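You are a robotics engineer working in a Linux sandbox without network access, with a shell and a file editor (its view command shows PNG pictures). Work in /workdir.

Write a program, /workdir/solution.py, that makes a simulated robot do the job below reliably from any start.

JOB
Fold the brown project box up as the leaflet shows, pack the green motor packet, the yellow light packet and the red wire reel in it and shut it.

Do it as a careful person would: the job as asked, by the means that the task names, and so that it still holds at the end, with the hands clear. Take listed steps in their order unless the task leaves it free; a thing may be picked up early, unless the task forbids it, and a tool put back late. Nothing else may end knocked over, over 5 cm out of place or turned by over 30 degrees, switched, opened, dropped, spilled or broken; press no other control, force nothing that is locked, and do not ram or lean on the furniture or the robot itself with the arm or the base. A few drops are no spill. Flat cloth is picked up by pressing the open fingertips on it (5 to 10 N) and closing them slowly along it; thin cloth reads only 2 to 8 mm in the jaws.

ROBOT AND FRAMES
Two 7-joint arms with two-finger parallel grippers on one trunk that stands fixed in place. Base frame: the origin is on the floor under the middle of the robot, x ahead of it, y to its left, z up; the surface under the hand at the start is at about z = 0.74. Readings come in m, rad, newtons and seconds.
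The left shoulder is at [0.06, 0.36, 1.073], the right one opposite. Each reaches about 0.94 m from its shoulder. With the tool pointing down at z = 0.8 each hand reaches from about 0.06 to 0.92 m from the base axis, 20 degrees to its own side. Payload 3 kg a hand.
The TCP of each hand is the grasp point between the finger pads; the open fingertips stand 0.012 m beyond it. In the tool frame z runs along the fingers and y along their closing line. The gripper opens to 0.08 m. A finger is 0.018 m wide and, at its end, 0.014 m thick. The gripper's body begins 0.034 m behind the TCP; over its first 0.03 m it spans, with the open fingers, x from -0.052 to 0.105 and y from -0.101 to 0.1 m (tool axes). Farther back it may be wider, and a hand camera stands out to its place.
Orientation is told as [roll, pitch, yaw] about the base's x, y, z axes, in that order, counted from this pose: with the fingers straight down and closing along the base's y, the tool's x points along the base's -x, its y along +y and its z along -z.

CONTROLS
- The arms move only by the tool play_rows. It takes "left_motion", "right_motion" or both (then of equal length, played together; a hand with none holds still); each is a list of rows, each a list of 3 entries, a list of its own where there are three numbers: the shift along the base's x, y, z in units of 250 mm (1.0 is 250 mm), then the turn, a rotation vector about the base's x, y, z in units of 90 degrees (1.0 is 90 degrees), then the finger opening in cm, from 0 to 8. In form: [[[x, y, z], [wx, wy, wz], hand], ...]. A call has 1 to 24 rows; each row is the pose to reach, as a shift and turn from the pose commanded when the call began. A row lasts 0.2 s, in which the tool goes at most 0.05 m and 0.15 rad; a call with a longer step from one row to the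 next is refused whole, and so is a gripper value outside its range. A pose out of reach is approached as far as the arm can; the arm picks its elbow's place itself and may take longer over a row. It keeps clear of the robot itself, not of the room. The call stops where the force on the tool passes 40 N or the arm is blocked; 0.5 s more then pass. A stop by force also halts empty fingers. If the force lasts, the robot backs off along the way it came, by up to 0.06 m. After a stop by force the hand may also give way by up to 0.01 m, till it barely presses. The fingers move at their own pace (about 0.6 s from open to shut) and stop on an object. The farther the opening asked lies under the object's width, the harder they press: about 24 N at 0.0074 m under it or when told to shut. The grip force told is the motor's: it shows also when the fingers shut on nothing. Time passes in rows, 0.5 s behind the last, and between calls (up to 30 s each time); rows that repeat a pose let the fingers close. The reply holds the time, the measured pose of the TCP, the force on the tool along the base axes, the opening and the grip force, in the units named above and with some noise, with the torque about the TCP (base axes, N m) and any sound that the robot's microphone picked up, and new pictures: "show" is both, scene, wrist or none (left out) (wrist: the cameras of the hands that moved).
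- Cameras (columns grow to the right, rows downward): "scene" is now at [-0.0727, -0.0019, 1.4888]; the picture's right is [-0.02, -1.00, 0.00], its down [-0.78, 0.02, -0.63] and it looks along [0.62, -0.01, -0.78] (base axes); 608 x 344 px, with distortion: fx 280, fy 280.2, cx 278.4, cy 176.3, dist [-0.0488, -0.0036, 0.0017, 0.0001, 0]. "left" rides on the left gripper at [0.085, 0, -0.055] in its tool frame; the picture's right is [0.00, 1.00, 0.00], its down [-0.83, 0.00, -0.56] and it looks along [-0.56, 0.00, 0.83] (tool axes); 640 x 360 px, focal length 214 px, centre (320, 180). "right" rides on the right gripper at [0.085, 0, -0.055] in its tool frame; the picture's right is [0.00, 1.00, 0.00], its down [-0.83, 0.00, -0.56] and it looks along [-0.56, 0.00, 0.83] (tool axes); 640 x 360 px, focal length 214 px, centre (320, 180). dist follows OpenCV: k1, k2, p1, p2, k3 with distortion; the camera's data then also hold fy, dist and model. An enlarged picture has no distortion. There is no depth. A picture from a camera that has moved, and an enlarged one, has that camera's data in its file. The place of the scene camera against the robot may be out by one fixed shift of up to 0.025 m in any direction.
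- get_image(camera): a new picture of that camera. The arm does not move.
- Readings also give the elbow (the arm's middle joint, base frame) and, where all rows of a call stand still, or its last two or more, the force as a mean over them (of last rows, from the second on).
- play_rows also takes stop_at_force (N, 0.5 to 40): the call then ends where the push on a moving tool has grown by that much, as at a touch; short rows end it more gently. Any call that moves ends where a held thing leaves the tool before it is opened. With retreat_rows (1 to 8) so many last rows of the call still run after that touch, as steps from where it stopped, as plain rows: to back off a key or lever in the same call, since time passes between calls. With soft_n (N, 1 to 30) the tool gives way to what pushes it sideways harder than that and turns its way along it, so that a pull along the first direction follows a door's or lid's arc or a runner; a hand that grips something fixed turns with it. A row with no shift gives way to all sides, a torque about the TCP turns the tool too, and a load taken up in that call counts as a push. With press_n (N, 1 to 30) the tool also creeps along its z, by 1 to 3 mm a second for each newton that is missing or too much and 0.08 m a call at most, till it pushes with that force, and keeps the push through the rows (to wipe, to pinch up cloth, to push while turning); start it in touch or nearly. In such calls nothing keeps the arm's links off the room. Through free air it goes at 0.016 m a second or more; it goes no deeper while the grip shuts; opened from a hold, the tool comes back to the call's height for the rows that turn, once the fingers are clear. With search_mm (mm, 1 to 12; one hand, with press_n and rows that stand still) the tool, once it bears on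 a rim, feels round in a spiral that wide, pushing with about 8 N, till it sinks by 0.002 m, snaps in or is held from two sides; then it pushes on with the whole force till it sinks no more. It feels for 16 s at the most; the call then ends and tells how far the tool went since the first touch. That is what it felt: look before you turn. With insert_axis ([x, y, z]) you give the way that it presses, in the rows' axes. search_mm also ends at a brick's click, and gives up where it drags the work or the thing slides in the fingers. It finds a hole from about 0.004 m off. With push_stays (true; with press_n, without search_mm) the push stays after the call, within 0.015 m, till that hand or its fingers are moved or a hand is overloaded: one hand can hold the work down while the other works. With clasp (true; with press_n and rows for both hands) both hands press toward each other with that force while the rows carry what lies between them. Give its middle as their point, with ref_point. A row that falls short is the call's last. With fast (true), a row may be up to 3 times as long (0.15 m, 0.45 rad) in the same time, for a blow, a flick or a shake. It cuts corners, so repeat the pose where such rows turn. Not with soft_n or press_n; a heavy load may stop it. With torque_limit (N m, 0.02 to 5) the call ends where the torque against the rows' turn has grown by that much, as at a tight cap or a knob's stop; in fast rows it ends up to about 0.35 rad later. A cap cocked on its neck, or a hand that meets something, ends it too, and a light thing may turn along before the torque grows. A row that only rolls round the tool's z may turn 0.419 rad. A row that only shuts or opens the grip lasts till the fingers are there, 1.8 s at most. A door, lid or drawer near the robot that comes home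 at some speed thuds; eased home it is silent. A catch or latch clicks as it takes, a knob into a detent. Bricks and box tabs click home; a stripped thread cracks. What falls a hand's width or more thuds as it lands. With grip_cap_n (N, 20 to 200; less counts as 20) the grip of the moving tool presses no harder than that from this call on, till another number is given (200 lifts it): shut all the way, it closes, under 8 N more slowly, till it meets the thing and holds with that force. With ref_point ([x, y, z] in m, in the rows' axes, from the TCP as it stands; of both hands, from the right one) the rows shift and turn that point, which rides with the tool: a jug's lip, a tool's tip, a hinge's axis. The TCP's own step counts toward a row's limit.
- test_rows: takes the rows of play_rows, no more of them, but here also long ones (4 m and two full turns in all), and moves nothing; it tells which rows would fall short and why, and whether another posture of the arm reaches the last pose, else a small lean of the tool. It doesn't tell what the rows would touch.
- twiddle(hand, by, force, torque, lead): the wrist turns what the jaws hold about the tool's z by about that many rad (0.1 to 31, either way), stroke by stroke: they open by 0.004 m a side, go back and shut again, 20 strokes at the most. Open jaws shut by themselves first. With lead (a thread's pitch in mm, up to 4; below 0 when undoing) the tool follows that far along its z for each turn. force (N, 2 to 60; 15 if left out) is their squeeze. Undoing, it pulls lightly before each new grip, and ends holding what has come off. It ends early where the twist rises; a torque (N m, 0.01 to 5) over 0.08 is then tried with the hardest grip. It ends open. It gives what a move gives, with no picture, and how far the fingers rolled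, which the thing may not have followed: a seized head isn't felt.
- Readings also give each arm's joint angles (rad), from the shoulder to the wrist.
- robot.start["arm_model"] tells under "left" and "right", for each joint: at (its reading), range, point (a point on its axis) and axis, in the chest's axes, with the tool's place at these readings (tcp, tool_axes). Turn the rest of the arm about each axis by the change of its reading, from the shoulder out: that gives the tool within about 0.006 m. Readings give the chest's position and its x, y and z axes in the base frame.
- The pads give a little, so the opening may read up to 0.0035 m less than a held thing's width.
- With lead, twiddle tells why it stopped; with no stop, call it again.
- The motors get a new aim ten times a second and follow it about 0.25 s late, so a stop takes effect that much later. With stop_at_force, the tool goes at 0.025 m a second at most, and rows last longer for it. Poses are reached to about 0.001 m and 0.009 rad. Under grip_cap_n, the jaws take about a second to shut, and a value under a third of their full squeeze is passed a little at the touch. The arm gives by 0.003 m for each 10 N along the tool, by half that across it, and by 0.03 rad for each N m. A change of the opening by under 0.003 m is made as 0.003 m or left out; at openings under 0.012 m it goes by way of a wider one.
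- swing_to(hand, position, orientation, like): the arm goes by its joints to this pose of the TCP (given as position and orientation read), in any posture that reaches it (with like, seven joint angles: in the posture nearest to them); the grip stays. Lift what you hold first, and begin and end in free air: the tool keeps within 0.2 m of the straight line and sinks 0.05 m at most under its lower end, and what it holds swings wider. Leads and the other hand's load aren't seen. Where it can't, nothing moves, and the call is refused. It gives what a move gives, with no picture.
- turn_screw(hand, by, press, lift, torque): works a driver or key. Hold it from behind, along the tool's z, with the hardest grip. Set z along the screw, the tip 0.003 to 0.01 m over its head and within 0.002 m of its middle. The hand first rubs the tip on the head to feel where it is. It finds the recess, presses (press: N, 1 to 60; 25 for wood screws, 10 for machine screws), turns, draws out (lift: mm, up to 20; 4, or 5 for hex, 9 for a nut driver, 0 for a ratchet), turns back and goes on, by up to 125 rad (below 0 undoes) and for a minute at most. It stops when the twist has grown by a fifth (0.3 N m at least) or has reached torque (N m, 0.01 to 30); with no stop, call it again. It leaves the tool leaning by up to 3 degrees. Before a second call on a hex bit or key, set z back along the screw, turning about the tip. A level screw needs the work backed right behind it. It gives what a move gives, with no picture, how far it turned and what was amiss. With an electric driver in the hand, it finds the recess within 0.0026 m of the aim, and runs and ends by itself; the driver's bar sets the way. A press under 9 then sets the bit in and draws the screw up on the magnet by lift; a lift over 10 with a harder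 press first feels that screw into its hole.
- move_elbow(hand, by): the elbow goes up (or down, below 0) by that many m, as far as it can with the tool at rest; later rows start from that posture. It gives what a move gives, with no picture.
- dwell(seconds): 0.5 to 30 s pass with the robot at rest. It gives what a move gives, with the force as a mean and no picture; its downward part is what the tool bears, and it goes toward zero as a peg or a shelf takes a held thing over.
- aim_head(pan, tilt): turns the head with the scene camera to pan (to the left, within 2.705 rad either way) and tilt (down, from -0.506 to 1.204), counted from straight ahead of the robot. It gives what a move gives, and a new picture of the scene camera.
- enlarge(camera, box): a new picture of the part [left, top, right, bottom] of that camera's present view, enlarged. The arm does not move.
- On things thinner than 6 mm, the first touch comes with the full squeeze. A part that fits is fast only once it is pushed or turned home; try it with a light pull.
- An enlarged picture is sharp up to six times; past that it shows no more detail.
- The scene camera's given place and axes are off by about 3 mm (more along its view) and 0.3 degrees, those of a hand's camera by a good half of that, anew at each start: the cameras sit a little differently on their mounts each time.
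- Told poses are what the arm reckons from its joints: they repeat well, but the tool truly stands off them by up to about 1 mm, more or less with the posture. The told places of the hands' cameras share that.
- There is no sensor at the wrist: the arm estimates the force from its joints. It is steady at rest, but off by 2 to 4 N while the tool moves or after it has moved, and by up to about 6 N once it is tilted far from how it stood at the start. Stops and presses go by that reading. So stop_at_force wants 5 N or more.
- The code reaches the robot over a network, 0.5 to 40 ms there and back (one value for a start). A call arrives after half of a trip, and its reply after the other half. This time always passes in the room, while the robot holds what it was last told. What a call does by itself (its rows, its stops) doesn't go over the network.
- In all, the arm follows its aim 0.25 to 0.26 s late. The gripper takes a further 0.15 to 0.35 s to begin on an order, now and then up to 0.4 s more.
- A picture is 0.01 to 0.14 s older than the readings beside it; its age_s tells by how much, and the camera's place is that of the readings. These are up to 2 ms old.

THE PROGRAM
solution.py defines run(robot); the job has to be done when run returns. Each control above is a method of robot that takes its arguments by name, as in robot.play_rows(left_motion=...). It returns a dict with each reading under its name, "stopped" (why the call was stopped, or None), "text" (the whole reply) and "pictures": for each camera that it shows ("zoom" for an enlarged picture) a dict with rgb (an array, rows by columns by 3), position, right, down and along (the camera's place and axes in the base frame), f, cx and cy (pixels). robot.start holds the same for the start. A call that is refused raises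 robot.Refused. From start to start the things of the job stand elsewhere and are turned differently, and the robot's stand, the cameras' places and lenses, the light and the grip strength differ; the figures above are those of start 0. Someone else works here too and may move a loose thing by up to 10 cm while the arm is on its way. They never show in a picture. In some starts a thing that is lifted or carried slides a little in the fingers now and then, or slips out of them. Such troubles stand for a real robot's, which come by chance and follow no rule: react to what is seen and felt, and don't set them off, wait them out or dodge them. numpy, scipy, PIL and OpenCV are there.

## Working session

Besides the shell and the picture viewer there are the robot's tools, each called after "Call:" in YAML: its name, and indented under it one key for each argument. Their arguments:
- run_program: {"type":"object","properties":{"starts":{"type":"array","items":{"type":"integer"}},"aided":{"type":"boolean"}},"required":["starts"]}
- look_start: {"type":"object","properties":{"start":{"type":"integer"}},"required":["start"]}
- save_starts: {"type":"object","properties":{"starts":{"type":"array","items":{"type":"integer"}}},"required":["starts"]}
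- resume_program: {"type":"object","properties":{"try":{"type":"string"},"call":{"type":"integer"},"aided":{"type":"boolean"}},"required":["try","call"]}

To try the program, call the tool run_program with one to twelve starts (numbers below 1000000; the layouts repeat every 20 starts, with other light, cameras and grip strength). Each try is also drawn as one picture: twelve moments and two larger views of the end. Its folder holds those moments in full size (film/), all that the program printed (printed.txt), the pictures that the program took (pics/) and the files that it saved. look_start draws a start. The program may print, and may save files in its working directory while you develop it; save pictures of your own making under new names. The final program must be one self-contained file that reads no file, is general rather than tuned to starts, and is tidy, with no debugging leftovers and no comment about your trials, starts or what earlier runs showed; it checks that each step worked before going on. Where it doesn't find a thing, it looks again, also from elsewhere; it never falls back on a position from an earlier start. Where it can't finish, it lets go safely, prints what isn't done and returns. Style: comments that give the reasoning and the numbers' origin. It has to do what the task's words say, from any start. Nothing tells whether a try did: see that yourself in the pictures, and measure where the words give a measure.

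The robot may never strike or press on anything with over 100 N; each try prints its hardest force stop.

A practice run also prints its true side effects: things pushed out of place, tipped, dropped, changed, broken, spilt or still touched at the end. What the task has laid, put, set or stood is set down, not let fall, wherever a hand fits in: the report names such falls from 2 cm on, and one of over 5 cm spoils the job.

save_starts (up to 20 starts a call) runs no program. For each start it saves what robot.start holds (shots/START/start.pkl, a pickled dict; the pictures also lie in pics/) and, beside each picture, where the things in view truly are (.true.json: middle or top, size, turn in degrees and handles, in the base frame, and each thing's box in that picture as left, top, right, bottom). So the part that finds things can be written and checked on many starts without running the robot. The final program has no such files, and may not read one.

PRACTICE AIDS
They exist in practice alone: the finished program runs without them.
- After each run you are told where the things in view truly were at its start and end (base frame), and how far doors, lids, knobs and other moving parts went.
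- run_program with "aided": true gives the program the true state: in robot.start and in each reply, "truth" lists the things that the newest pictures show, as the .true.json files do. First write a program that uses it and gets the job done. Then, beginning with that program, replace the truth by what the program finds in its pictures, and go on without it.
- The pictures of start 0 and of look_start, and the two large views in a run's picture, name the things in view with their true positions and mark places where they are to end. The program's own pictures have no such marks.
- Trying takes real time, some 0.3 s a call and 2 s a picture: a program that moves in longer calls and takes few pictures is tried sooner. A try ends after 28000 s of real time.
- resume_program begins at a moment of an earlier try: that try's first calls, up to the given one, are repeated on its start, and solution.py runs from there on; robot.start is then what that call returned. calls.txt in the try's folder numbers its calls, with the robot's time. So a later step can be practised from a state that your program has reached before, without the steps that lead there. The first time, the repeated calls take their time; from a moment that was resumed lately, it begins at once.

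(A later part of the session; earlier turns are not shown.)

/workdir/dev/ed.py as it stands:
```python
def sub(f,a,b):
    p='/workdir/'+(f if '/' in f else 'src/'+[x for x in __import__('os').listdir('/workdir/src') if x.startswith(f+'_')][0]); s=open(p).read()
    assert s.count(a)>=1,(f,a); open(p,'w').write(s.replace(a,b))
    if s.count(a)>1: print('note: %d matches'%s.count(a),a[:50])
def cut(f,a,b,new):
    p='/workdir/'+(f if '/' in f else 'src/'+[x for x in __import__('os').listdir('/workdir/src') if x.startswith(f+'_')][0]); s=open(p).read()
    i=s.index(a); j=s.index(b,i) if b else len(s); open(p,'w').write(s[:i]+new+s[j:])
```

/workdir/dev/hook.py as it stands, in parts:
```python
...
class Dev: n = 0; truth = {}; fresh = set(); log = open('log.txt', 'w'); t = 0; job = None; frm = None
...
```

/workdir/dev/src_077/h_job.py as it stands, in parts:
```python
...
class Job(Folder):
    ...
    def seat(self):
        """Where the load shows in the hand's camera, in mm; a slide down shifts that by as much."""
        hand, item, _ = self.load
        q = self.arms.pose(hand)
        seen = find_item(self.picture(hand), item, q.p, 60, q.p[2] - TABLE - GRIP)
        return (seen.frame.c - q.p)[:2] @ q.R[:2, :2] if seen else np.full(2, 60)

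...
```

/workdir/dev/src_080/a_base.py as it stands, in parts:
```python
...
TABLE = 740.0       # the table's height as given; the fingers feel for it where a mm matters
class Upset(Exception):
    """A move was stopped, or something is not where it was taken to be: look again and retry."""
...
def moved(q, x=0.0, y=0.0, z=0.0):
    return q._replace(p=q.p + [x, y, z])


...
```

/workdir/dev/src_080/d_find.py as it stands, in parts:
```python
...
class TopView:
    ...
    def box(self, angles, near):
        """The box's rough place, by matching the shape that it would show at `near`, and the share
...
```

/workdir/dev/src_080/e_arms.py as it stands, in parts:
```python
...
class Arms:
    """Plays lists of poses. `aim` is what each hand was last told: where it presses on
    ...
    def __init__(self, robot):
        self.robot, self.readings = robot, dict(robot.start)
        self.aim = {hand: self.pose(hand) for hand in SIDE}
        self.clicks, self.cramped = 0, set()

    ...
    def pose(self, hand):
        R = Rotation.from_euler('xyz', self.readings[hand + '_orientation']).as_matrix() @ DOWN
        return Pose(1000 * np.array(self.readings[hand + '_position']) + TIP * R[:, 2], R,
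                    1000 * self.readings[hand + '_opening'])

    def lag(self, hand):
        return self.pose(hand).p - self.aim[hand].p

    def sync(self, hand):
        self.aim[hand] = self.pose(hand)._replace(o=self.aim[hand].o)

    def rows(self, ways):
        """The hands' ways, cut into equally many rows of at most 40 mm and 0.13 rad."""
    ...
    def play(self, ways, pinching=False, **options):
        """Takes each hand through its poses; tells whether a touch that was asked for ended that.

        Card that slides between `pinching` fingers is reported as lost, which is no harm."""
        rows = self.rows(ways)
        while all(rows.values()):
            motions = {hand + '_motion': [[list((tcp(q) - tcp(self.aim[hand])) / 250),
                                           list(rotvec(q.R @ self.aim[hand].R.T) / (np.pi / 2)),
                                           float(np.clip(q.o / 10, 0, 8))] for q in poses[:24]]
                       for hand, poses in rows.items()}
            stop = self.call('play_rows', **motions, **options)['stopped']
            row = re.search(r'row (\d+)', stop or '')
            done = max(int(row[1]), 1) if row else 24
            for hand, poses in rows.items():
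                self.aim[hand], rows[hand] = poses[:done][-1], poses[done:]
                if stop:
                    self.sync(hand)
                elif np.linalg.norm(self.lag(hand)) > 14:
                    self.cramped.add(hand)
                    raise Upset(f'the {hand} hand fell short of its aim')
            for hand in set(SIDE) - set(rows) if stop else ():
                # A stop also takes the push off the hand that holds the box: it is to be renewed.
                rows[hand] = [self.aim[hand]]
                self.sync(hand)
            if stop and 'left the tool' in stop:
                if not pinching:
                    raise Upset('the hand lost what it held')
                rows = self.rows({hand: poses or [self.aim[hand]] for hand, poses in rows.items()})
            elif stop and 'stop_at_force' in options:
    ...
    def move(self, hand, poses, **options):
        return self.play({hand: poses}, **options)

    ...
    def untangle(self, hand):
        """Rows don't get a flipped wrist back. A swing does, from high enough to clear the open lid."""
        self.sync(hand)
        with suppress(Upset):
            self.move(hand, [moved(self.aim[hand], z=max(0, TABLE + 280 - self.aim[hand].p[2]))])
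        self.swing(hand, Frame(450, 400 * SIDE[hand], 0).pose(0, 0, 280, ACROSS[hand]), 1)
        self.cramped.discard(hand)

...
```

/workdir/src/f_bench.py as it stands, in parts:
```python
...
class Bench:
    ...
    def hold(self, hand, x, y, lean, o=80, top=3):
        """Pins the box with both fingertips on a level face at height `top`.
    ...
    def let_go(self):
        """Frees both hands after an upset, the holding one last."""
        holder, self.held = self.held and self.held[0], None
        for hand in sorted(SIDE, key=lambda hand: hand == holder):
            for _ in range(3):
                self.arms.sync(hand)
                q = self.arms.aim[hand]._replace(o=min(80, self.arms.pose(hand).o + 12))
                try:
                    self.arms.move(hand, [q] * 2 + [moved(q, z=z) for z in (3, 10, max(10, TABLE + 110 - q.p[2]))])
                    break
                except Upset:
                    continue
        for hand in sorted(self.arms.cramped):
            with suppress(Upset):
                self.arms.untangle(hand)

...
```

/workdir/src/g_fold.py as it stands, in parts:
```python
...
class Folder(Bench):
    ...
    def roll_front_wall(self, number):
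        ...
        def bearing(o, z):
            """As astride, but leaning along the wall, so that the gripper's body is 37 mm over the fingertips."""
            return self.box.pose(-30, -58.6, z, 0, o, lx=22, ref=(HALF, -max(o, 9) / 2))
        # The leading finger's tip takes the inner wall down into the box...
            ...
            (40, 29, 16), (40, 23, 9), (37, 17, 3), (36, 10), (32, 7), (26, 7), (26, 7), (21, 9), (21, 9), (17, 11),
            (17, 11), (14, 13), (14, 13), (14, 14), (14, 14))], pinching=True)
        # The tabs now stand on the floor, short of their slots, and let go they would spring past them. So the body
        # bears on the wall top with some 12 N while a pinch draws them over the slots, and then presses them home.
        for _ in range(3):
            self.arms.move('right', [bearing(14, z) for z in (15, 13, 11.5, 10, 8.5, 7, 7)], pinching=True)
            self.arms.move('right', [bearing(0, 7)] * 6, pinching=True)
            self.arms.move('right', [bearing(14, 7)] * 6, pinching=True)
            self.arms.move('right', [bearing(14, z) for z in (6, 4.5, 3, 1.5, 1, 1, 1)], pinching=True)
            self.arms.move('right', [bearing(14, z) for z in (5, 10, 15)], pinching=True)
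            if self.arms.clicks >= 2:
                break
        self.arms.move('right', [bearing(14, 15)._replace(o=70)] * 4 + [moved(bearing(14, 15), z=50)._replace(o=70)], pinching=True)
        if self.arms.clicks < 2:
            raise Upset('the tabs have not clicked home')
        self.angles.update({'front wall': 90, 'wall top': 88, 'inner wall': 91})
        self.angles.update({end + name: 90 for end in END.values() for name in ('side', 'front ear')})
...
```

```bash
cd /workdir && cat > /tmp/e4.py <<'EOF'
exec(open('/workdir/dev/ed.py').read())
sub('g', "self.box.pose(-30, -58.6, z, 0, o, lx=22", "self.box.pose(4, -58.6, z, 0, o, lx=22")
sub('f', '''                self.arms.sync(hand)
                q = self.arms.aim[hand]._replace(o=min(80, self.arms.pose(hand).o + 12))
''', '''                q = self.arms.pose(hand)
                q = q._replace(o=min(80, q.o + 12))
''')
sub('e', '''                if stop:
                    self.sync(hand)
                elif np.linalg.norm(self.lag(hand)) > 14:
                    self.cramped.add(hand)
                    raise''', '''                if stop:
                    self.sync(hand)
                elif np.linalg.norm(self.lag(hand)) > 14:
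                    self.cramped.add(hand)
                    self.sync(hand)
                    raise''')
sub('e', '''        self.sync(hand)
        with suppress(Upset):
            self.move(hand, [moved(self.aim[hand], z=max(0, TABLE + 280''', '''        with suppress(Upset):
            self.move(hand, [moved(self.aim[hand], z=max(0, TABLE + 280''')
EOF
python3 /tmp/e4.py; cat > dev/x6.py <<'EOF'


FAIL = [158]
_p2 = Arms.play
def play(self, ways, **k):
    r = _p2(self, ways, **k)
    if FAIL and Dev.n >= FAIL[0]: FAIL.pop(0); raise Upset('injected')
    return r
Arms.play = play
EOF
grep -n "def play" -A38 src/e_arms.py | sed -n 14,38p;  dev/build v=1 "from=080_start19:lock the front" "until=near back ear" extra=x6.py
```

```text
83-            for hand, poses in rows.items():
84-                self.aim[hand], rows[hand] = poses[:done][-1], poses[done:]
85-                if stop:
86-                    self.sync(hand)
87-                elif np.linalg.norm(self.lag(hand)) > 14:
88-                    self.cramped.add(hand)
89-                    self.sync(hand)
90-                    raise Upset(f'the {hand} hand fell short of its aim')
91-            for hand in set(SIDE) - set(rows) if stop else ():
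92-                # A stop also takes the push off the hand that holds the box: it is to be renewed.
93-                rows[hand] = [self.aim[hand]]
94-                self.sync(hand)
95-            if stop and 'left the tool' in stop:
96-                if not pinching:
97-                    raise Upset('the hand lost what it held')
98-                rows = self.rows({hand: poses or [self.aim[hand]] for hand, poses in rows.items()})
99-            elif stop and 'stop_at_force' in options:
100-                return True
101-            elif stop:
102-                raise Upset(stop)
103-        return False
104-
105-    def move(self, hand, poses, **options):
106-        return self.play({hand: poses}, **options)
107-
/workdir/runs/080_start19/state_149_lock_the_front_wall.b64
1588 lines
```

Call:
resume_program:
  try: "080_start19"
  call: 149
  aided: true

```text
start 19: the program ran to its end; ended at 332 s after 30 calls; force stops 0; side effects: none; picture: runs/083_start19/film.png
truly, at the start (base frame, m): brown project box middle [0.478, 0.084, 0.741], turned 110.0 degrees; green motor packet middle [0.38, 0.276, 0.75], turned 41.0 degrees; brown project box inside top [0.476, 0.083, 0.743], turned 110.0 degrees; yellow light packet middle [0.567, 0.345, 0.749], turned -97.0 degrees; red wire reel middle [0.452, -0.148, 0.75], turned 160.0 degrees; brown project box left side middle [0.515, -0.02, 0.741], turned to 0.0 degrees (shut 90.0, open 0.0); brown project box left back ear middle [0.442, -0.046, 0.741], turned to 0.0 degrees (shut 90.0, open 0.0); brown project box left front ear middle [0.59, 0.007, 0.741], turned to -0.0 degrees (shut 90.0, open 0.0); brown project box left lid wing middle [0.366, -0.062, 0.741], turned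 to 0.0 degrees (shut 90.0, open 0.0); brown project box back wall middle [0.404, 0.058, 0.741], turned to -0.0 degrees (shut 90.0, open 0.0); brown project box front wall middle [0.551, 0.11, 0.741], turned to -0.0 degrees (shut 90.0, open 0.0); brown project box lid middle [0.335, 0.033, 0.741], turned to -0.0 degrees (shut 90.0, open 0.0); brown project box wall top middle [0.575, 0.119, 0.741], turned to -0.0 degrees (shut 90.0, open 0.0); brown project box inner wall middle [0.598, 0.127, 0.741], turned to -0.0 degrees (shut 90.0, open 0.0); brown project box lid flap middle [0.27, 0.01, 0.741], turned to 0.0 degrees (shut 90.0, open 0.0); box leaflet middle [0.781, 0.015, 0.873], turned -104.0 degrees
truly, at the end (base frame, m): brown project box middle [0.411, -0.166, 0.742], turned 10.0 degrees; green motor packet middle [0.431, 0.346, 0.75], turned -45.0 degrees; brown project box inside top [0.411, -0.164, 0.743], turned 10.0 degrees; red wire reel middle [0.432, -0.332, 0.75], turned 117.0 degrees; brown project box wall top middle [0.42, -0.218, 0.785], turned to 82.4 degrees (shut 90.0, open 0.0); brown project box lid middle [0.386, -0.016, 0.742], turned to 0.1 degrees (shut 90.0, open 0.0); brown project box inner wall middle [0.419, -0.215, 0.764], turned to 96.6 degrees (shut 90.0, open 0.0); brown project box front wall middle [0.421, -0.222, 0.763], turned to 89.4 degrees (shut 90.0, open 0.0); brown project box lid flap middle [0.375, 0.051, 0.742], turned to 0.1 degrees (shut 90.0, open 0.0); brown project box right front ear middle [0.482, -0.208, 0.764], turned to 89.5 degrees (shut 90.0, open 0.0); brown project box left front ear middle [0.359, -0.229, 0.764], turned to 89.5 degrees (shut 90.0, open 0.0); brown project box right lid wing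 middle [0.484, 0.003, 0.742], turned to 1.1 degrees (shut 90.0, open 0.0); brown project box back wall middle [0.398, -0.088, 0.742], turned to -0.1 degrees (shut 90.0, open 0.0); brown project box right side middle [0.499, -0.151, 0.763], turned to 88.7 degrees (shut 90.0, open 0.0); brown project box left side middle [0.323, -0.18, 0.763], turned to 88.8 degrees (shut 90.0, open 0.0); brown project box right back ear middle [0.493, -0.074, 0.763], turned to -14.4 degrees (shut 90.0, open 0.0)
truly, parts that move: brown project box left side turns from 90 (shut) to 0 (open) degrees: 0 at the start, 0 to 90.5 on the way, 88.8 at the end; brown project box left back ear turns from 90 (shut) to 0 (open) degrees: 0 at the start, -15.8 to 0 on the way, -15.8 at the end; brown project box left front ear turns from 90 (shut) to 0 (open) degrees: -0 at the start, -0 to 93.4 on the way, 89.5 at the end; brown project box left lid wing turns from 90 (shut) to 0 (open) degrees: 0 at the start, 0 to 0.4 on the way, 0.4 at the end; brown project box back wall turns from 90 (shut) to 0 (open) degrees: -0 at the start, -0.4 to 1.4 on the way, -0.1 at the end; brown project box front wall turns from 90 (shut) to 0 (open) degrees: -0 at the start, -0 to 90.3 on the way, 89.4 at the end; brown project box lid turns from 90 (shut) to 0 (open) degrees: -0 at the start, -0 to 1 on the way, 0.1 at the end; brown project box wall top turns from 90 (shut) to 0 (open) degrees: -0 at the start, -0 to 98.1 on the way, 82.4 at the end
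While trying to lock the front wall: injected.
```

```bash
cd /workdir && W=290 dev/lg 083 19 'lock the front wall' | sed 's/ l\[[^r]*r\[/ r[/; s/nBE-1[0-9] //; s/fBE-1[0-9] //' | cut -c1-190
```

```text
#149 t271 == lock the front wall r[-97,36,86,156,-63,41,-45] e119,-558,1326
#150 t273     l -1,21,17 o80 F1,0,0 r 20,-247,100 o80 F0,3,0 FW48 WT4 nS89 nFE91 fS89 fFE91 
#151 t275     l 0,75,22 o80 F0,-2,0 r 20,-247,100 o80 F1,1,0 FW48 WT4 nS89 nFE91 fS89 fFE91 
#152 t275 look box 410,-104 y0.1 e[0.3 1.2] 0.1 sh0.65 mis631  | 
#153 t277     l 1,75,7 o80 F-4,0,22 r 20,-247,100 o80 F1,1,0 FW48 WT4 nS89 nFE91 fS89 fFE91 
#154 t277 look box 410,-104 y0.1 e[0.2 1.2] 0.1 sh0.64 mis796  | 
#155 t281     l 1,75,7 o80 F-4,-1,23 r 0,-168,32 o40 F2,1,2 FW48 WT4 nS89 nFE91 fS89 fFE91 
#156 t285     l 1,74,7 o80 F-3,0,22 r 0,-43,28 o40 F0,5,7 FW90 WT98 IW13 nS90 nFE93 fS90 fFE93 
#157 t287     l -1,176,31 o80 F1,-1,0 r 0,-42,28 o40 F-1,3,7 FW90 WT98 IW12 nS90 nFE92 fS90 fFE92 
#158 t291     l 0,176,31 o80 F0,-2,0 r 0,-49,14 o15 F0,1,-1 FW89 WT75 IW96 nS90 nFE90 fS90 fFE90 
#158 t291 ! lock the front wall: injected.
#159 t292     l 0,177,110 o80 F1,-2,-1 r 0,-49,14 o15 F1,0,0 FW89 WT75 IW96 nS90 nFE90 fS90 fFE90 
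#160 t294 MOVED brown project box [0.41, -0.106, 0.748] [0.41, -0.119, 0.817]
#160 t294     l 0,190,110 o80 F2,-2,0 r 0,-37,109 o28 F2,0,0 FW86 WT71 IW75 nS90 nFE89 fS90 fFE89 
#161 t299 MOVED brown project box [0.41, -0.119, 0.817] [0.414, -0.166, 0.741]
#161 t299 heard: thud
#161 t299     l 124,553,230 o80 F1,-3,-1 r -2,-237,230 o80 F1,1,0 FW50 WT54 IW53 nS89 nFE89 fS89 fFE89 
#164 t299 look box 414,-165 y8.8 e[-0.3  0.7] -0.2 sh0.88 mis41 FW=52/50 WT=53/54 IW=60/53 | FW50 WT54 IW53 nS89 nFE89 fS89 fFE89 fBE-14
#165 t305     l 1,76,21 o80 F0,0,1 r -2,-237,230 o80 F1,1,1 FW50 WT54 IW53 nS89 nFE89 fS89 fFE89 
#166 t305 look box 414,-165 y8.8 e[-0.2  0.8] -0.2 sh0.71 mis703  | 
#167 t308     l 0,75,7 o80 F0,4,20 r -2,-237,230 o80 F1,2,1 FW50 WT54 IW53 nS89 nFE89 fS89 fFE89 
#168 t308 look box 414,-165 y9.0 e[-0.1  0.6] 0.0 sh0.69 mis630  | 
#169 t311     l 0,76,7 o80 F0,3,20 r 0,-86,46 o40 F2,2,3 FW50 WT54 IW53 nS89 nFE89 fS89 fFE89 
#170 t315     l 0,75,7 o80 F0,4,20 r 0,-45,30 o28 F0,-2,4 FW88 WT67 IW63 nS89 nFE90 fS89 fFE90 
#171 t317     l 16,172,31 o80 F0,-1,0 r 0,-48,29 o28 F0,0,4 FW83 WT69 IW64 nS89 nFE89 fS89 fFE89 
#172 t320 STOP row 14 (right hand): the held thing left the tool; the commanded pose is now the measured one l 16,175,31 o80 F0,-1,0 r 1,-50,13 o14 F1,0,0
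#172 t320     l 16,175,31 o80 F0,-1,0 r 1,-50,13 o14 F1,0,0 FW89 WT72 IW100 nS89 nFE90 fS89 fFE90 
#173 t321     l 16,175,31 o80 F0,-1,0 r 1,-50,14 o14 F1,1,0 FW89 WT72 IW100 nS89 nFE90 fS89 fFE90 
#174 t323     l 19,174,31 o80 F0,-1,0 r 1,-51,13 o14 F0,0,7 FW89 WT72 IW101 nS89 nFE90 fS89 fFE90 
#175 t325     l 18,174,31 o80 F0,-1,1 r 0,-53,13 o9 F0,2,5 FW90 WT74 IW106 nS89 nFE90 fS89 fFE90 
#176 t326 heard: click, click
#176 t326     l 18,173,31 o80 F0,-1,1 r -1,-52,12 o14 F-1,0,4 FW89 WT81 IW98 nS89 nFE90 fS89 fFE90 
#177 t328     l 21,173,31 o80 F0,-1,1 r 0,-51,9 o14 F-3,1,14 FW90 WT82 IW97 nS89 nFE90 fS89 fFE90 
#178 t330     l 21,173,31 o80 F0,-1,1 r -2,-51,18 o14 F0,1,0 FW89 WT82 IW97 nS89 nFE90 fS89 fFE90 
#179 t332     l 21,173,31 o80 F1,-1,0 r -2,-52,69 o71 F1,1,2 FW89 WT82 IW97 nS89 nFE90 fS89 fFE90 
#179 t332 END box 414,-166 y9.1 e[ 3.1 -0.1] -0.9 WT82 IW97 fBE-14
```

```bash
cd /workdir && cat > /tmp/e5.py <<'EOF'
exec(open('/workdir/dev/ed.py').read())
sub('e', "self.clicks, self.cramped = 0, set()", "self.clicks, self.cramped, self.pinching = 0, set(), False")
sub('e', '''        rows = self.rows(ways)
        while all''', '''        rows, self.pinching = self.rows(ways), pinching
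        while all''')
sub('f', '''        """Frees both hands after an upset, the holding one last."""
        holder, self.held = self.held and self.held[0], None
''', '''        """Frees both hands after an upset, the holding one last. Pinched card springs after the fingers
        and would rise with them, unless they open wide."""
        holder, self.held, wider = self.held and self.held[0], None, 60 if self.arms.pinching else 12
''')
sub('f', '''                q = q._replace(o=min(80, q.o + 12))
                try:
                    self.arms.move(hand, [q] * 2 +''', '''                q = q._replace(o=min(80, q.o + wider))
                try:
                    self.arms.move(hand, [q] * 5 +''')
sub('g', "for z in (6, 4.5, 3, 1.5, 1, 1, 1)]", "for z in (6, 4.5, 3, 1.5, 0, 0, 0)]")
EOF
python3 /tmp/e5.py; dev/build v=2
```

```text
1580 lines
```

Call:
run_program:
  starts: [8,9,11,12,13,14]
  aided: true

```text
start 8: the program ran to its end; ended at 701 s after 366 calls; force stops 0; side effects: none; picture: runs/084_start8/film.png
truly, at the start (base frame, m): brown project box middle [0.605, -0.054, 0.741], turned 90.0 degrees; green motor packet middle [0.36, 0.096, 0.75], turned 10.0 degrees; brown project box inside top [0.603, -0.054, 0.743], turned 90.0 degrees; yellow light packet middle [0.485, 0.291, 0.749], turned -142.0 degrees; red wire reel middle [0.48, -0.232, 0.75], turned 27.0 degrees; brown project box right back ear middle [0.528, 0.056, 0.741], turned to 0.0 degrees (shut 90.0, open 0.0); brown project box right side middle [0.605, 0.056, 0.741], turned to 0.0 degrees (shut 90.0, open 0.0); brown project box right lid wing middle [0.452, 0.046, 0.741], turned to 0.0 degrees (shut 90.0, open 0.0); brown project box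 left side middle [0.605, -0.165, 0.741], turned to 0.0 degrees (shut 90.0, open 0.0); brown project box left front ear middle [0.685, -0.165, 0.741], turned to -0.0 degrees (shut 90.0, open 0.0); brown project box left back ear middle [0.527, -0.165, 0.741], turned to 0.0 degrees (shut 90.0, open 0.0); brown project box right front ear middle [0.686, 0.056, 0.741], turned to -0.0 degrees (shut 90.0, open 0.0); brown project box back wall middle [0.527, -0.054, 0.741], turned to -0.0 degrees (shut 90.0, open 0.0); brown project box left lid wing middle [0.451, -0.154, 0.741], turned to 0.0 degrees (shut 90.0, open 0.0); brown project box lid middle [0.454, -0.054, 0.741], turned to -0.0 degrees (shut 90.0, open 0.0); brown project box lid flap middle [0.385, -0.054, 0.741], turned to 0.0 degrees (shut 90.0, open 0.0)
truly, at the end (base frame, m): brown project box middle [0.522, -0.055, 0.741], turned 2.0 degrees; green motor packet middle [0.559, -0.066, 0.753], turned -88.0 degrees; yellow light packet middle [0.485, -0.069, 0.752], turned 92.0 degrees; red wire reel middle [0.521, -0.022, 0.753], turned -16.0 degrees; deck spacer middle [0.486, 0.52, 0.766], turned 90.0 degrees; brass thumb nut middle [0.426, 0.52, 0.754], turned 90.0 degrees; rover battery middle [0.366, 0.527, 0.755], turned -90.0 degrees; deck spacer middle [0.486, 0.57, 0.766], turned 90.0 degrees; brass thumb nut middle [0.426, 0.57, 0.754], turned 90.0 degrees; rover parts board middle [0.421, 0.595, 0.752], turned -90.0 degrees; rover battery middle [0.366, 0.595, 0.755], turned -90.0 degrees; rover deck middle [0.606, 0.606, 0.763], turned 0.0 degrees; deck rest middle [0.606, 0.605, 0.748], turned -90.0 degrees; brown project box wall top middle [0.524, -0.108, 0.785], turned to 86.5 degrees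 (shut 90.0, open 0.0); brown project box left front ear middle [0.462, -0.11, 0.763], turned to 89.5 degrees (shut 90.0, open 0.0); brown project box front wall middle [0.524, -0.112, 0.763], turned to 89.4 degrees (shut 90.0, open 0.0)
truly, parts that move: brown project box right back ear turns from 90 (shut) to 0 (open) degrees: 0 at the start, -28.5 to 155.9 on the way, 89.4 at the end; brown project box right side turns from 90 (shut) to 0 (open) degrees: 0 at the start, -0.1 to 148.4 on the way, 91.5 at the end; brown project box right lid wing turns from 90 (shut) to 0 (open) degrees: 0 at the start, -0.1 to 157.8 on the way, 93.3 at the end; brown project box left side turns from 90 (shut) to 0 (open) degrees: 0 at the start, -0.5 to 148.8 on the way, 89.8 at the end; brown project box left front ear turns from 90 (shut) to 0 (open) degrees: -0 at the start, -29.5 to 154.2 on the way, 89.5 at the end; brown project box left back ear turns from 90 (shut) to 0 (open) degrees: 0 at the start, -30.1 to 155.6 on the way, 89.3 at the end; brown project box right front ear turns from 90 (shut) to 0 (open) degrees: -0 at the start, -27.9 to 154 on the way, 89.6 at the end; brown project box back wall turns from 90 (shut) to 0 (open) degrees: -0 at the start, -0.4 to 90.6 on the way, 86.6 at the end

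start 9: the program ran to its end; ended at 710 s after 369 calls; force stops 0; side effects: none; picture: runs/084_start9/film.png
truly, at the start (base frame, m): brown project box middle [0.623, -0.005, 0.741], turned 48.0 degrees; green motor packet middle [0.579, 0.338, 0.75], turned -173.0 degrees; brown project box inside top [0.621, -0.004, 0.743], turned 48.0 degrees; yellow light packet middle [0.697, 0.212, 0.749], turned -85.0 degrees; red wire reel middle [0.441, -0.156, 0.75], turned 62.0 degrees; brown project box left front ear middle [0.609, -0.141, 0.741], turned to -0.0 degrees (shut 90.0, open 0.0); brown project box inner wall middle [0.718, -0.09, 0.741], turned to 0.0 degrees (shut 90.0, open 0.0); brown project box wall top middle [0.7, -0.074, 0.741], turned to -0.0 degrees (shut 90.0, open 0.0); brown project box front wall middle [0.681, -0.057, 0.741], turned to -0.0 degrees (shut 90.0, open 0.0); brown project box left side middle [0.549, -0.088, 0.741], turned to 0.0 degrees (shut 90.0, open 0.0); box leaflet middle [0.914, -0.088, 0.873], turned -87.0 degrees; brown project box right front ear middle [0.756, 0.024, 0.741], turned to -0.0 degrees (shut 90.0, open 0.0); brown project box left back ear middle [0.491, -0.036, 0.741], turned to 0.0 degrees (shut 90.0, open 0.0); brown project box back wall middle [0.564, 0.047, 0.741], turned to -0.0 degrees (shut 90.0, open 0.0); brown project box right side middle [0.696, 0.078, 0.741], turned to 0.0 degrees (shut 90.0, open 0.0); deck spacer middle [0.586, 0.52, 0.766], turned 90.0 degrees
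truly, at the end (base frame, m): brown project box middle [0.526, -0.059, 0.741], turned 1.0 degrees; green motor packet middle [0.564, -0.073, 0.753], turned 91.0 degrees; yellow light packet middle [0.49, -0.074, 0.752], turned -89.0 degrees; rover battery middle [0.466, 0.527, 0.755], turned -90.0 degrees; brass thumb nut middle [0.526, 0.52, 0.754], turned 90.0 degrees; deck spacer middle [0.586, 0.52, 0.766], turned 90.0 degrees; brass thumb nut middle [0.526, 0.57, 0.754], turned 90.0 degrees; rover battery middle [0.466, 0.595, 0.755], turned -90.0 degrees; rover parts board middle [0.521, 0.595, 0.752], turned -90.0 degrees; brown project box wall top middle [0.527, -0.113, 0.785], turned to 88.5 degrees (shut 90.0, open 0.0); brown project box front wall middle [0.527, -0.116, 0.763], turned to 89.3 degrees (shut 90.0, open 0.0); brown project box inner wall middle [0.527, -0.109, 0.764], turned to 90.9 degrees (shut 90.0, open 0.0); brown project box lid flap middle [0.527, -0.105, 0.767], turned to 86.1 degrees (shut 90.0, open 0.0); brown project box right front ear middle [0.589, -0.112, 0.763], turned to 89.5 degrees (shut 90.0, open 0.0); rover deck middle [0.706, 0.606, 0.763], turned 0.0 degrees; brown project box left side middle [0.437, -0.061, 0.763], turned to 91.3 degrees (shut 90.0, open 0.0)
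truly, parts that move: brown project box left front ear turns from 90 (shut) to 0 (open) degrees: -0 at the start, -30.1 to 155.7 on the way, 89.6 at the end; brown project box inner wall turns from 90 (shut) to 0 (open) degrees: 0 at the start, -0.2 to 108.3 on the way, 90.9 at the end; brown project box wall top turns from 90 (shut) to 0 (open) degrees: -0 at the start, -0.5 to 97.7 on the way, 88.5 at the end; brown project box front wall turns from 90 (shut) to 0 (open) degrees: -0 at the start, -0 to 90.7 on the way, 89.3 at the end; brown project box left side turns from 90 (shut) to 0 (open) degrees: 0 at the start, 0 to 149 on the way, 91.3 at the end; brown project box right front ear turns from 90 (shut) to 0 (open) degrees: -0 at the start, -25.9 to 158.2 on the way, 89.5 at the end; brown project box left back ear turns from 90 (shut) to 0 (open) degrees: 0 at the start, -30.7 to 155.7 on the way, 89.4 at the end; brown project box back wall turns from 90 (shut) to 0 (open) degrees: -0 at the start, -0.3 to 90.6 on the way, 86.5 at the end

start 11: the program ran to its end; ended at 738 s after 403 calls; force stops 0; side effects: none; picture: runs/084_start11/film.png
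truly, at the start (base frame, m): brown project box middle [0.507, 0.056, 0.741], turned 112.0 degrees; green motor packet middle [0.377, 0.315, 0.75], turned -119.0 degrees; brown project box inside top [0.506, 0.055, 0.743], turned 112.0 degrees; yellow light packet middle [0.497, 0.263, 0.749], turned 3.0 degrees; red wire reel middle [0.389, -0.191, 0.75], turned 129.0 degrees; brown project box right front ear middle [0.54, 0.189, 0.741], turned to -0.0 degrees (shut 90.0, open 0.0); brown project box right side middle [0.466, 0.159, 0.741], turned to 0.0 degrees (shut 90.0, open 0.0); brown project box left side middle [0.549, -0.046, 0.741], turned to 0.0 degrees (shut 90.0, open 0.0); deck spacer middle [0.486, 0.57, 0.766], turned 90.0 degrees; brown project box left back ear middle [0.477, -0.075, 0.741], turned to 0.0 degrees (shut 90.0, open 0.0); brown project box left front ear middle [0.623, -0.016, 0.741], turned to -0.0 degrees (shut 90.0, open 0.0); brass thumb nut middle [0.426, 0.57, 0.754], turned 90.0 degrees; brown project box left lid wing middle [0.402, -0.094, 0.741], turned to 0.0 degrees (shut 90.0, open 0.0); brown project box inner wall middle [0.626, 0.104, 0.741], turned to 0.0 degrees (shut 90.0, open 0.0); brown project box wall top middle [0.603, 0.095, 0.741], turned to -0.0 degrees (shut 90.0, open 0.0); brown project box right back ear middle [0.394, 0.129, 0.741], turned to 0.0 degrees (shut 90.0, open 0.0)
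truly, at the end (base frame, m): brown project box middle [0.497, -0.082, 0.741], turned -1.0 degrees; green motor packet middle [0.532, -0.203, 0.75], turned -90.0 degrees; brown project box inside top [0.497, -0.081, 0.743], turned -1.0 degrees; yellow light packet middle [0.439, -0.204, 0.749], turned -90.0 degrees; red wire reel middle [0.429, -0.303, 0.75], turned 84.0 degrees; deck spacer middle [0.486, 0.57, 0.766], turned 90.0 degrees; brass thumb nut middle [0.426, 0.57, 0.754], turned 90.0 degrees; rover battery middle [0.366, 0.577, 0.755], turned -90.0 degrees; deck spacer middle [0.486, 0.62, 0.766], turned 90.0 degrees; brass thumb nut middle [0.426, 0.62, 0.754], turned 90.0 degrees; brown project box wall top middle [0.496, -0.136, 0.785], turned to 86.8 degrees (shut 90.0, open 0.0); rover parts board middle [0.421, 0.645, 0.752], turned -90.0 degrees; brown project box front wall middle [0.496, -0.139, 0.763], turned to 89.3 degrees (shut 90.0, open 0.0); rover battery middle [0.366, 0.645, 0.755], turned -90.0 degrees; brown project box left front ear middle [0.435, -0.135, 0.762], turned to 89.6 degrees (shut 90.0, open 0.0); brown project box inner wall middle [0.496, -0.132, 0.764], turned to 92.3 degrees (shut 90.0, open 0.0)
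truly, parts that move: brown project box right front ear turns from 90 (shut) to 0 (open) degrees: -0 at the start, -25.5 to 155.2 on the way, 89.5 at the end; brown project box right side turns from 90 (shut) to 0 (open) degrees: 0 at the start, 0 to 147.2 on the way, 89.7 at the end; brown project box left side turns from 90 (shut) to 0 (open) degrees: 0 at the start, -0.3 to 150.5 on the way, 91.5 at the end; brown project box left back ear turns from 90 (shut) to 0 (open) degrees: 0 at the start, -37.1 to 155.8 on the way, 90.6 at the end; brown project box left front ear turns from 90 (shut) to 0 (open) degrees: -0 at the start, -36.5 to 157.7 on the way, 89.6 at the end; brown project box left lid wing turns from 90 (shut) to 0 (open) degrees: 0 at the start, 0 to 155.4 on the way, 92.7 at the end; brown project box inner wall turns from 90 (shut) to 0 (open) degrees: 0 at the start, -0.9 to 108.1 on the way, 92.3 at the end; brown project box wall top turns from 90 (shut) to 0 (open) degrees: -0 at the start, -1.3 to 97.2 on the way, 86.8 at the end
While trying to pack the green motor packet: the hand does not see the green motor packet.
While trying to pack the green motor packet: the hand does not see the green motor packet.
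While trying to pack the green motor packet: the hand does not see the green motor packet.
While trying to pack the green motor packet: the hand does not see the green motor packet.
While trying to pack the green motor packet: the hand does not see the green motor packet.
Not done: pack the green motor packet; pack the yellow light packet; pack the red wire reel; see that all is packed; shut the box.

start 12: the program ran to its end; ended at 897 s after 524 calls; force stops 0; side effects: none; picture: runs/084_start12/film.png
truly, at the start (base frame, m): brown project box middle [0.451, 0.11, 0.741], turned -84.0 degrees; green motor packet middle [0.377, 0.332, 0.75], turned 10.0 degrees; brown project box inside top [0.453, 0.11, 0.743], turned -84.0 degrees; yellow light packet middle [0.587, 0.305, 0.749], turned -114.0 degrees; red wire reel middle [0.46, -0.102, 0.75], turned 112.0 degrees; brown project box right back ear middle [0.54, 0.008, 0.741], turned to 0.0 degrees (shut 90.0, open 0.0); brown project box right lid wing middle [0.614, 0.026, 0.741], turned to 0.0 degrees (shut 90.0, open 0.0); brown project box right side middle [0.462, -0.001, 0.741], turned to 0.0 degrees (shut 90.0, open 0.0); brown project box lid middle [0.602, 0.125, 0.741], turned to -0.0 degrees (shut 90.0, open 0.0); brown project box back wall middle [0.529, 0.117, 0.741], turned to -0.0 degrees (shut 90.0, open 0.0); box leaflet middle [0.832, -0.059, 0.873], turned -91.0 degrees; brown project box lid flap middle [0.67, 0.132, 0.741], turned to 0.0 degrees (shut 90.0, open 0.0); brown project box right front ear middle [0.383, -0.009, 0.741], turned to -0.0 degrees (shut 90.0, open 0.0); brown project box left side middle [0.44, 0.22, 0.741], turned to 0.0 degrees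 (shut 90.0, open 0.0); brown project box left front ear middle [0.36, 0.211, 0.741], turned to -0.0 degrees (shut 90.0, open 0.0); brass thumb nut middle [0.426, 0.62, 0.754], turned 90.0 degrees
truly, at the end (base frame, m): brown project box middle [0.468, -0.11, 0.741], turned 1.0 degrees; yellow light packet middle [0.432, -0.124, 0.752], turned -89.0 degrees; brown project box wall top middle [0.469, -0.164, 0.784], turned to 93.2 degrees (shut 90.0, open 0.0); deck spacer middle [0.486, 0.62, 0.766], turned 90.0 degrees; brass thumb nut middle [0.426, 0.62, 0.754], turned 90.0 degrees; brown project box front wall middle [0.47, -0.167, 0.763], turned to 89.3 degrees (shut 90.0, open 0.0); brown project box inner wall middle [0.469, -0.16, 0.763], turned to 85.8 degrees (shut 90.0, open 0.0); brown project box lid flap middle [0.469, -0.156, 0.767], turned to 86.3 degrees (shut 90.0, open 0.0); rover battery middle [0.366, 0.627, 0.755], turned -90.0 degrees; brown project box right front ear middle [0.531, -0.162, 0.763], turned to 89.6 degrees (shut 90.0, open 0.0); deck spacer middle [0.486, 0.67, 0.766], turned 90.0 degrees; brass thumb nut middle [0.426, 0.67, 0.754], turned 90.0 degrees; brown project box lid middle [0.468, -0.103, 0.784], turned to 93.1 degrees (shut 90.0, open 0.0); brown project box left lid wing middle [0.384, -0.108, 0.769], turned to 92.4 degrees (shut 90.0, open 0.0); brown project box left side middle [0.38, -0.112, 0.763], turned to 91.4 degrees (shut 90.0, open 0.0); brown project box right lid wing middle [0.552, -0.104, 0.769], turned to 91.8 degrees (shut 90.0, open 0.0)
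truly, parts that move: brown project box right back ear turns from 90 (shut) to 0 (open) degrees: 0 at the start, -29.3 to 155.9 on the way, 89.4 at the end; brown project box right lid wing turns from 90 (shut) to 0 (open) degrees: 0 at the start, 0 to 155.2 on the way, 91.8 at the end; brown project box right side turns from 90 (shut) to 0 (open) degrees: 0 at the start, 0 to 148.6 on the way, 90.8 at the end; brown project box lid turns from 90 (shut) to 0 (open) degrees: -0 at the start, -0.1 to 93.1 on the way, 93.1 at the end; brown project box back wall turns from 90 (shut) to 0 (open) degrees: -0 at the start, -0.4 to 90.6 on the way, 87 at the end; brown project box lid flap turns from 90 (shut) to 0 (open) degrees: 0 at the start, 0 to 96.8 on the way, 86.3 at the end; brown project box right front ear turns from 90 (shut) to 0 (open) degrees: -0 at the start, -28.7 to 155.1 on the way, 89.6 at the end; brown project box left side turns from 90 (shut) to 0 (open) degrees: 0 at the start, 0 to 149.6 on the way, 91.4 at the end
While trying to clear the table round the blank: the hand does not see the yellow light packet.
While trying to clear the table round the blank: the hand does not see the yellow light packet.
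While trying to clear the table round the blank: the green motor packet is not to be seen.

start 13: the program ran to its end; ended at 730 s after 380 calls; force stops 0; side effects: none; picture: runs/084_start13/film.png
truly, at the start (base frame, m): brown project box middle [0.618, -0.073, 0.741], turned -113.0 degrees; green motor packet middle [0.517, 0.216, 0.75], turned 1.0 degrees; brown project box inside top [0.619, -0.074, 0.743], turned -113.0 degrees; yellow light packet middle [0.687, 0.155, 0.749], turned -54.0 degrees; red wire reel middle [0.437, -0.214, 0.75], turned -43.0 degrees; brown project box right back ear middle [0.645, -0.205, 0.741], turned to 0.0 degrees (shut 90.0, open 0.0); brown project box right side middle [0.574, -0.175, 0.741], turned to 0.0 degrees (shut 90.0, open 0.0); brown project box right front ear middle [0.5, -0.142, 0.741], turned to -0.0 degrees (shut 90.0, open 0.0); brown project box right lid wing middle [0.719, -0.226, 0.741], turned to 0.0 degrees (shut 90.0, open 0.0); brown project box left front ear middle [0.588, 0.06, 0.741], turned to -0.0 degrees (shut 90.0, open 0.0); brass thumb nut middle [0.526, 0.47, 0.754], turned 90.0 degrees; deck spacer middle [0.586, 0.47, 0.766], turned 90.0 degrees; rover battery middle [0.466, 0.477, 0.755], turned -90.0 degrees; brown project box back wall middle [0.689, -0.104, 0.741], turned to -0.0 degrees (shut 90.0, open 0.0); brown project box lid middle [0.756, -0.133, 0.741], turned to -0.0 degrees (shut 90.0, open 0.0); brown project box front wall middle [0.546, -0.042, 0.741], turned to -0.0 degrees (shut 90.0, open 0.0)
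truly, at the end (base frame, m): brown project box middle [0.528, -0.073, 0.741], turned 7.0 degrees; green motor packet middle [0.567, -0.08, 0.753], turned -84.0 degrees; brown project box inside top [0.528, -0.071, 0.743], turned 7.0 degrees; yellow light packet middle [0.491, -0.084, 0.752], turned -84.0 degrees; rover battery middle [0.466, 0.477, 0.755], turned -90.0 degrees; brass thumb nut middle [0.526, 0.47, 0.754], turned 90.0 degrees; deck spacer middle [0.586, 0.47, 0.766], turned 90.0 degrees; brass thumb nut middle [0.526, 0.52, 0.754], turned 90.0 degrees; rover battery middle [0.466, 0.545, 0.755], turned -90.0 degrees; deck spacer middle [0.586, 0.52, 0.766], turned 90.0 degrees; rover parts board middle [0.521, 0.545, 0.752], turned -90.0 degrees; brown project box wall top middle [0.534, -0.126, 0.784], turned to 94.9 degrees (shut 90.0, open 0.0); brown project box front wall middle [0.535, -0.13, 0.763], turned to 89.4 degrees (shut 90.0, open 0.0); brown project box inner wall middle [0.534, -0.122, 0.763], turned to 84.1 degrees (shut 90.0, open 0.0); brown project box lid flap middle [0.533, -0.118, 0.767], turned to 86.3 degrees (shut 90.0, open 0.0); rover deck middle [0.706, 0.556, 0.763], turned 0.0 degrees
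truly, parts that move: brown project box right back ear turns from 90 (shut) to 0 (open) degrees: 0 at the start, -28.1 to 156.3 on the way, 89.3 at the end; brown project box right side turns from 90 (shut) to 0 (open) degrees: 0 at the start, 0 to 148.3 on the way, 90.2 at the end; brown project box right front ear turns from 90 (shut) to 0 (open) degrees: -0 at the start, -27.8 to 154.9 on the way, 89.6 at the end; brown project box right lid wing turns from 90 (shut) to 0 (open) degrees: 0 at the start, -0.1 to 156 on the way, 92.2 at the end; brown project box left front ear turns from 90 (shut) to 0 (open) degrees: -0 at the start, -30.6 to 155.6 on the way, 89.6 at the end; brown project box back wall turns from 90 (shut) to 0 (open) degrees: -0 at the start, -0.3 to 90.6 on the way, 86.4 at the end; brown project box lid turns from 90 (shut) to 0 (open) degrees: -0 at the start, -0 to 93.2 on the way, 93.1 at the end; brown project box front wall turns from 90 (shut) to 0 (open) degrees: -0 at the start, -0 to 90.6 on the way, 89.4 at the end

start 14: the program ran to its end; ended at 769 s after 416 calls; force stops 0; side effects: none; picture: runs/084_start14/film.png
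truly, at the start (base frame, m): brown project box middle [0.587, -0.111, 0.741], turned -59.0 degrees; green motor packet middle [0.581, 0.103, 0.75], turned 152.0 degrees; brown project box inside top [0.589, -0.11, 0.743], turned -59.0 degrees; yellow light packet middle [0.777, 0.112, 0.749], turned 101.0 degrees; red wire reel middle [0.563, -0.325, 0.75], turned -111.0 degrees; brown project box right front ear middle [0.576, -0.247, 0.741], turned to -0.0 degrees (shut 90.0, open 0.0); brown project box left back ear middle [0.596, 0.023, 0.741], turned to 0.0 degrees (shut 90.0, open 0.0); brown project box left side middle [0.53, -0.017, 0.741], turned to 0.0 degrees (shut 90.0, open 0.0); brown project box left lid wing middle [0.667, 0.054, 0.741], turned to 0.0 degrees (shut 90.0, open 0.0); brown project box right side middle [0.645, -0.206, 0.741], turned to 0.0 degrees (shut 90.0, open 0.0); brown project box left front ear middle [0.461, -0.058, 0.741], turned to -0.0 degrees (shut 90.0, open 0.0); brown project box inner wall middle [0.478, -0.177, 0.741], turned to 0.0 degrees (shut 90.0, open 0.0); brown project box wall top middle [0.499, -0.165, 0.741], turned to -0.0 degrees (shut 90.0, open 0.0); brown project box front wall middle [0.52, -0.152, 0.741], turned to -0.0 degrees (shut 90.0, open 0.0); brown project box back wall middle [0.654, -0.071, 0.741], turned to -0.0 degrees (shut 90.0, open 0.0); brown project box lid middle [0.716, -0.033, 0.741], turned to -0.0 degrees (shut 90.0, open 0.0)
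truly, at the end (base frame, m): brown project box middle [0.527, -0.055, 0.741], turned 1.0 degrees; green motor packet middle [0.564, -0.068, 0.753], turned 91.0 degrees; brown project box inside top [0.527, -0.053, 0.743], turned 1.0 degrees; yellow light packet middle [0.49, -0.069, 0.752], turned 92.0 degrees; rover battery middle [0.466, 0.477, 0.755], turned -90.0 degrees; brass thumb nut middle [0.526, 0.47, 0.754], turned 90.0 degrees; deck spacer middle [0.586, 0.47, 0.766], turned 90.0 degrees; brass thumb nut middle [0.526, 0.52, 0.754], turned 90.0 degrees; rover battery middle [0.466, 0.545, 0.755], turned -90.0 degrees; deck spacer middle [0.586, 0.52, 0.766], turned 90.0 degrees; rover parts board middle [0.521, 0.545, 0.752], turned -90.0 degrees; brown project box wall top middle [0.528, -0.108, 0.785], turned to 85.5 degrees (shut 90.0, open 0.0); brown project box front wall middle [0.528, -0.111, 0.763], turned to 89.4 degrees (shut 90.0, open 0.0); rover deck middle [0.706, 0.556, 0.763], turned 0.0 degrees; brown project box inner wall middle [0.528, -0.105, 0.764], turned to 95.1 degrees (shut 90.0, open 0.0); brown project box lid flap middle [0.528, -0.1, 0.768], turned to 85.0 degrees (shut 90.0, open 0.0)
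truly, parts that move: brown project box right front ear turns from 90 (shut) to 0 (open) degrees: -0 at the start, -27.8 to 158.3 on the way, 89.6 at the end; brown project box left back ear turns from 90 (shut) to 0 (open) degrees: 0 at the start, -29.6 to 167.9 on the way, 89.4 at the end; brown project box left side turns from 90 (shut) to 0 (open) degrees: 0 at the start, -0.3 to 148.7 on the way, 91.5 at the end; brown project box left lid wing turns from 90 (shut) to 0 (open) degrees: 0 at the start, 0 to 153.9 on the way, 89.8 at the end; brown project box right side turns from 90 (shut) to 0 (open) degrees: 0 at the start, 0 to 148.3 on the way, 91.5 at the end; brown project box left front ear turns from 90 (shut) to 0 (open) degrees: -0 at the start, -29 to 154.5 on the way, 89.6 at the end; brown project box inner wall turns from 90 (shut) to 0 (open) degrees: 0 at the start, -0.3 to 107.9 on the way, 95.1 at the end; brown project box wall top turns from 90 (shut) to 0 (open) degrees: -0 at the start, -0.6 to 97.9 on the way, 85.5 at the end
While trying to bring the things round to the front: the thing has slid in the fingers.
```

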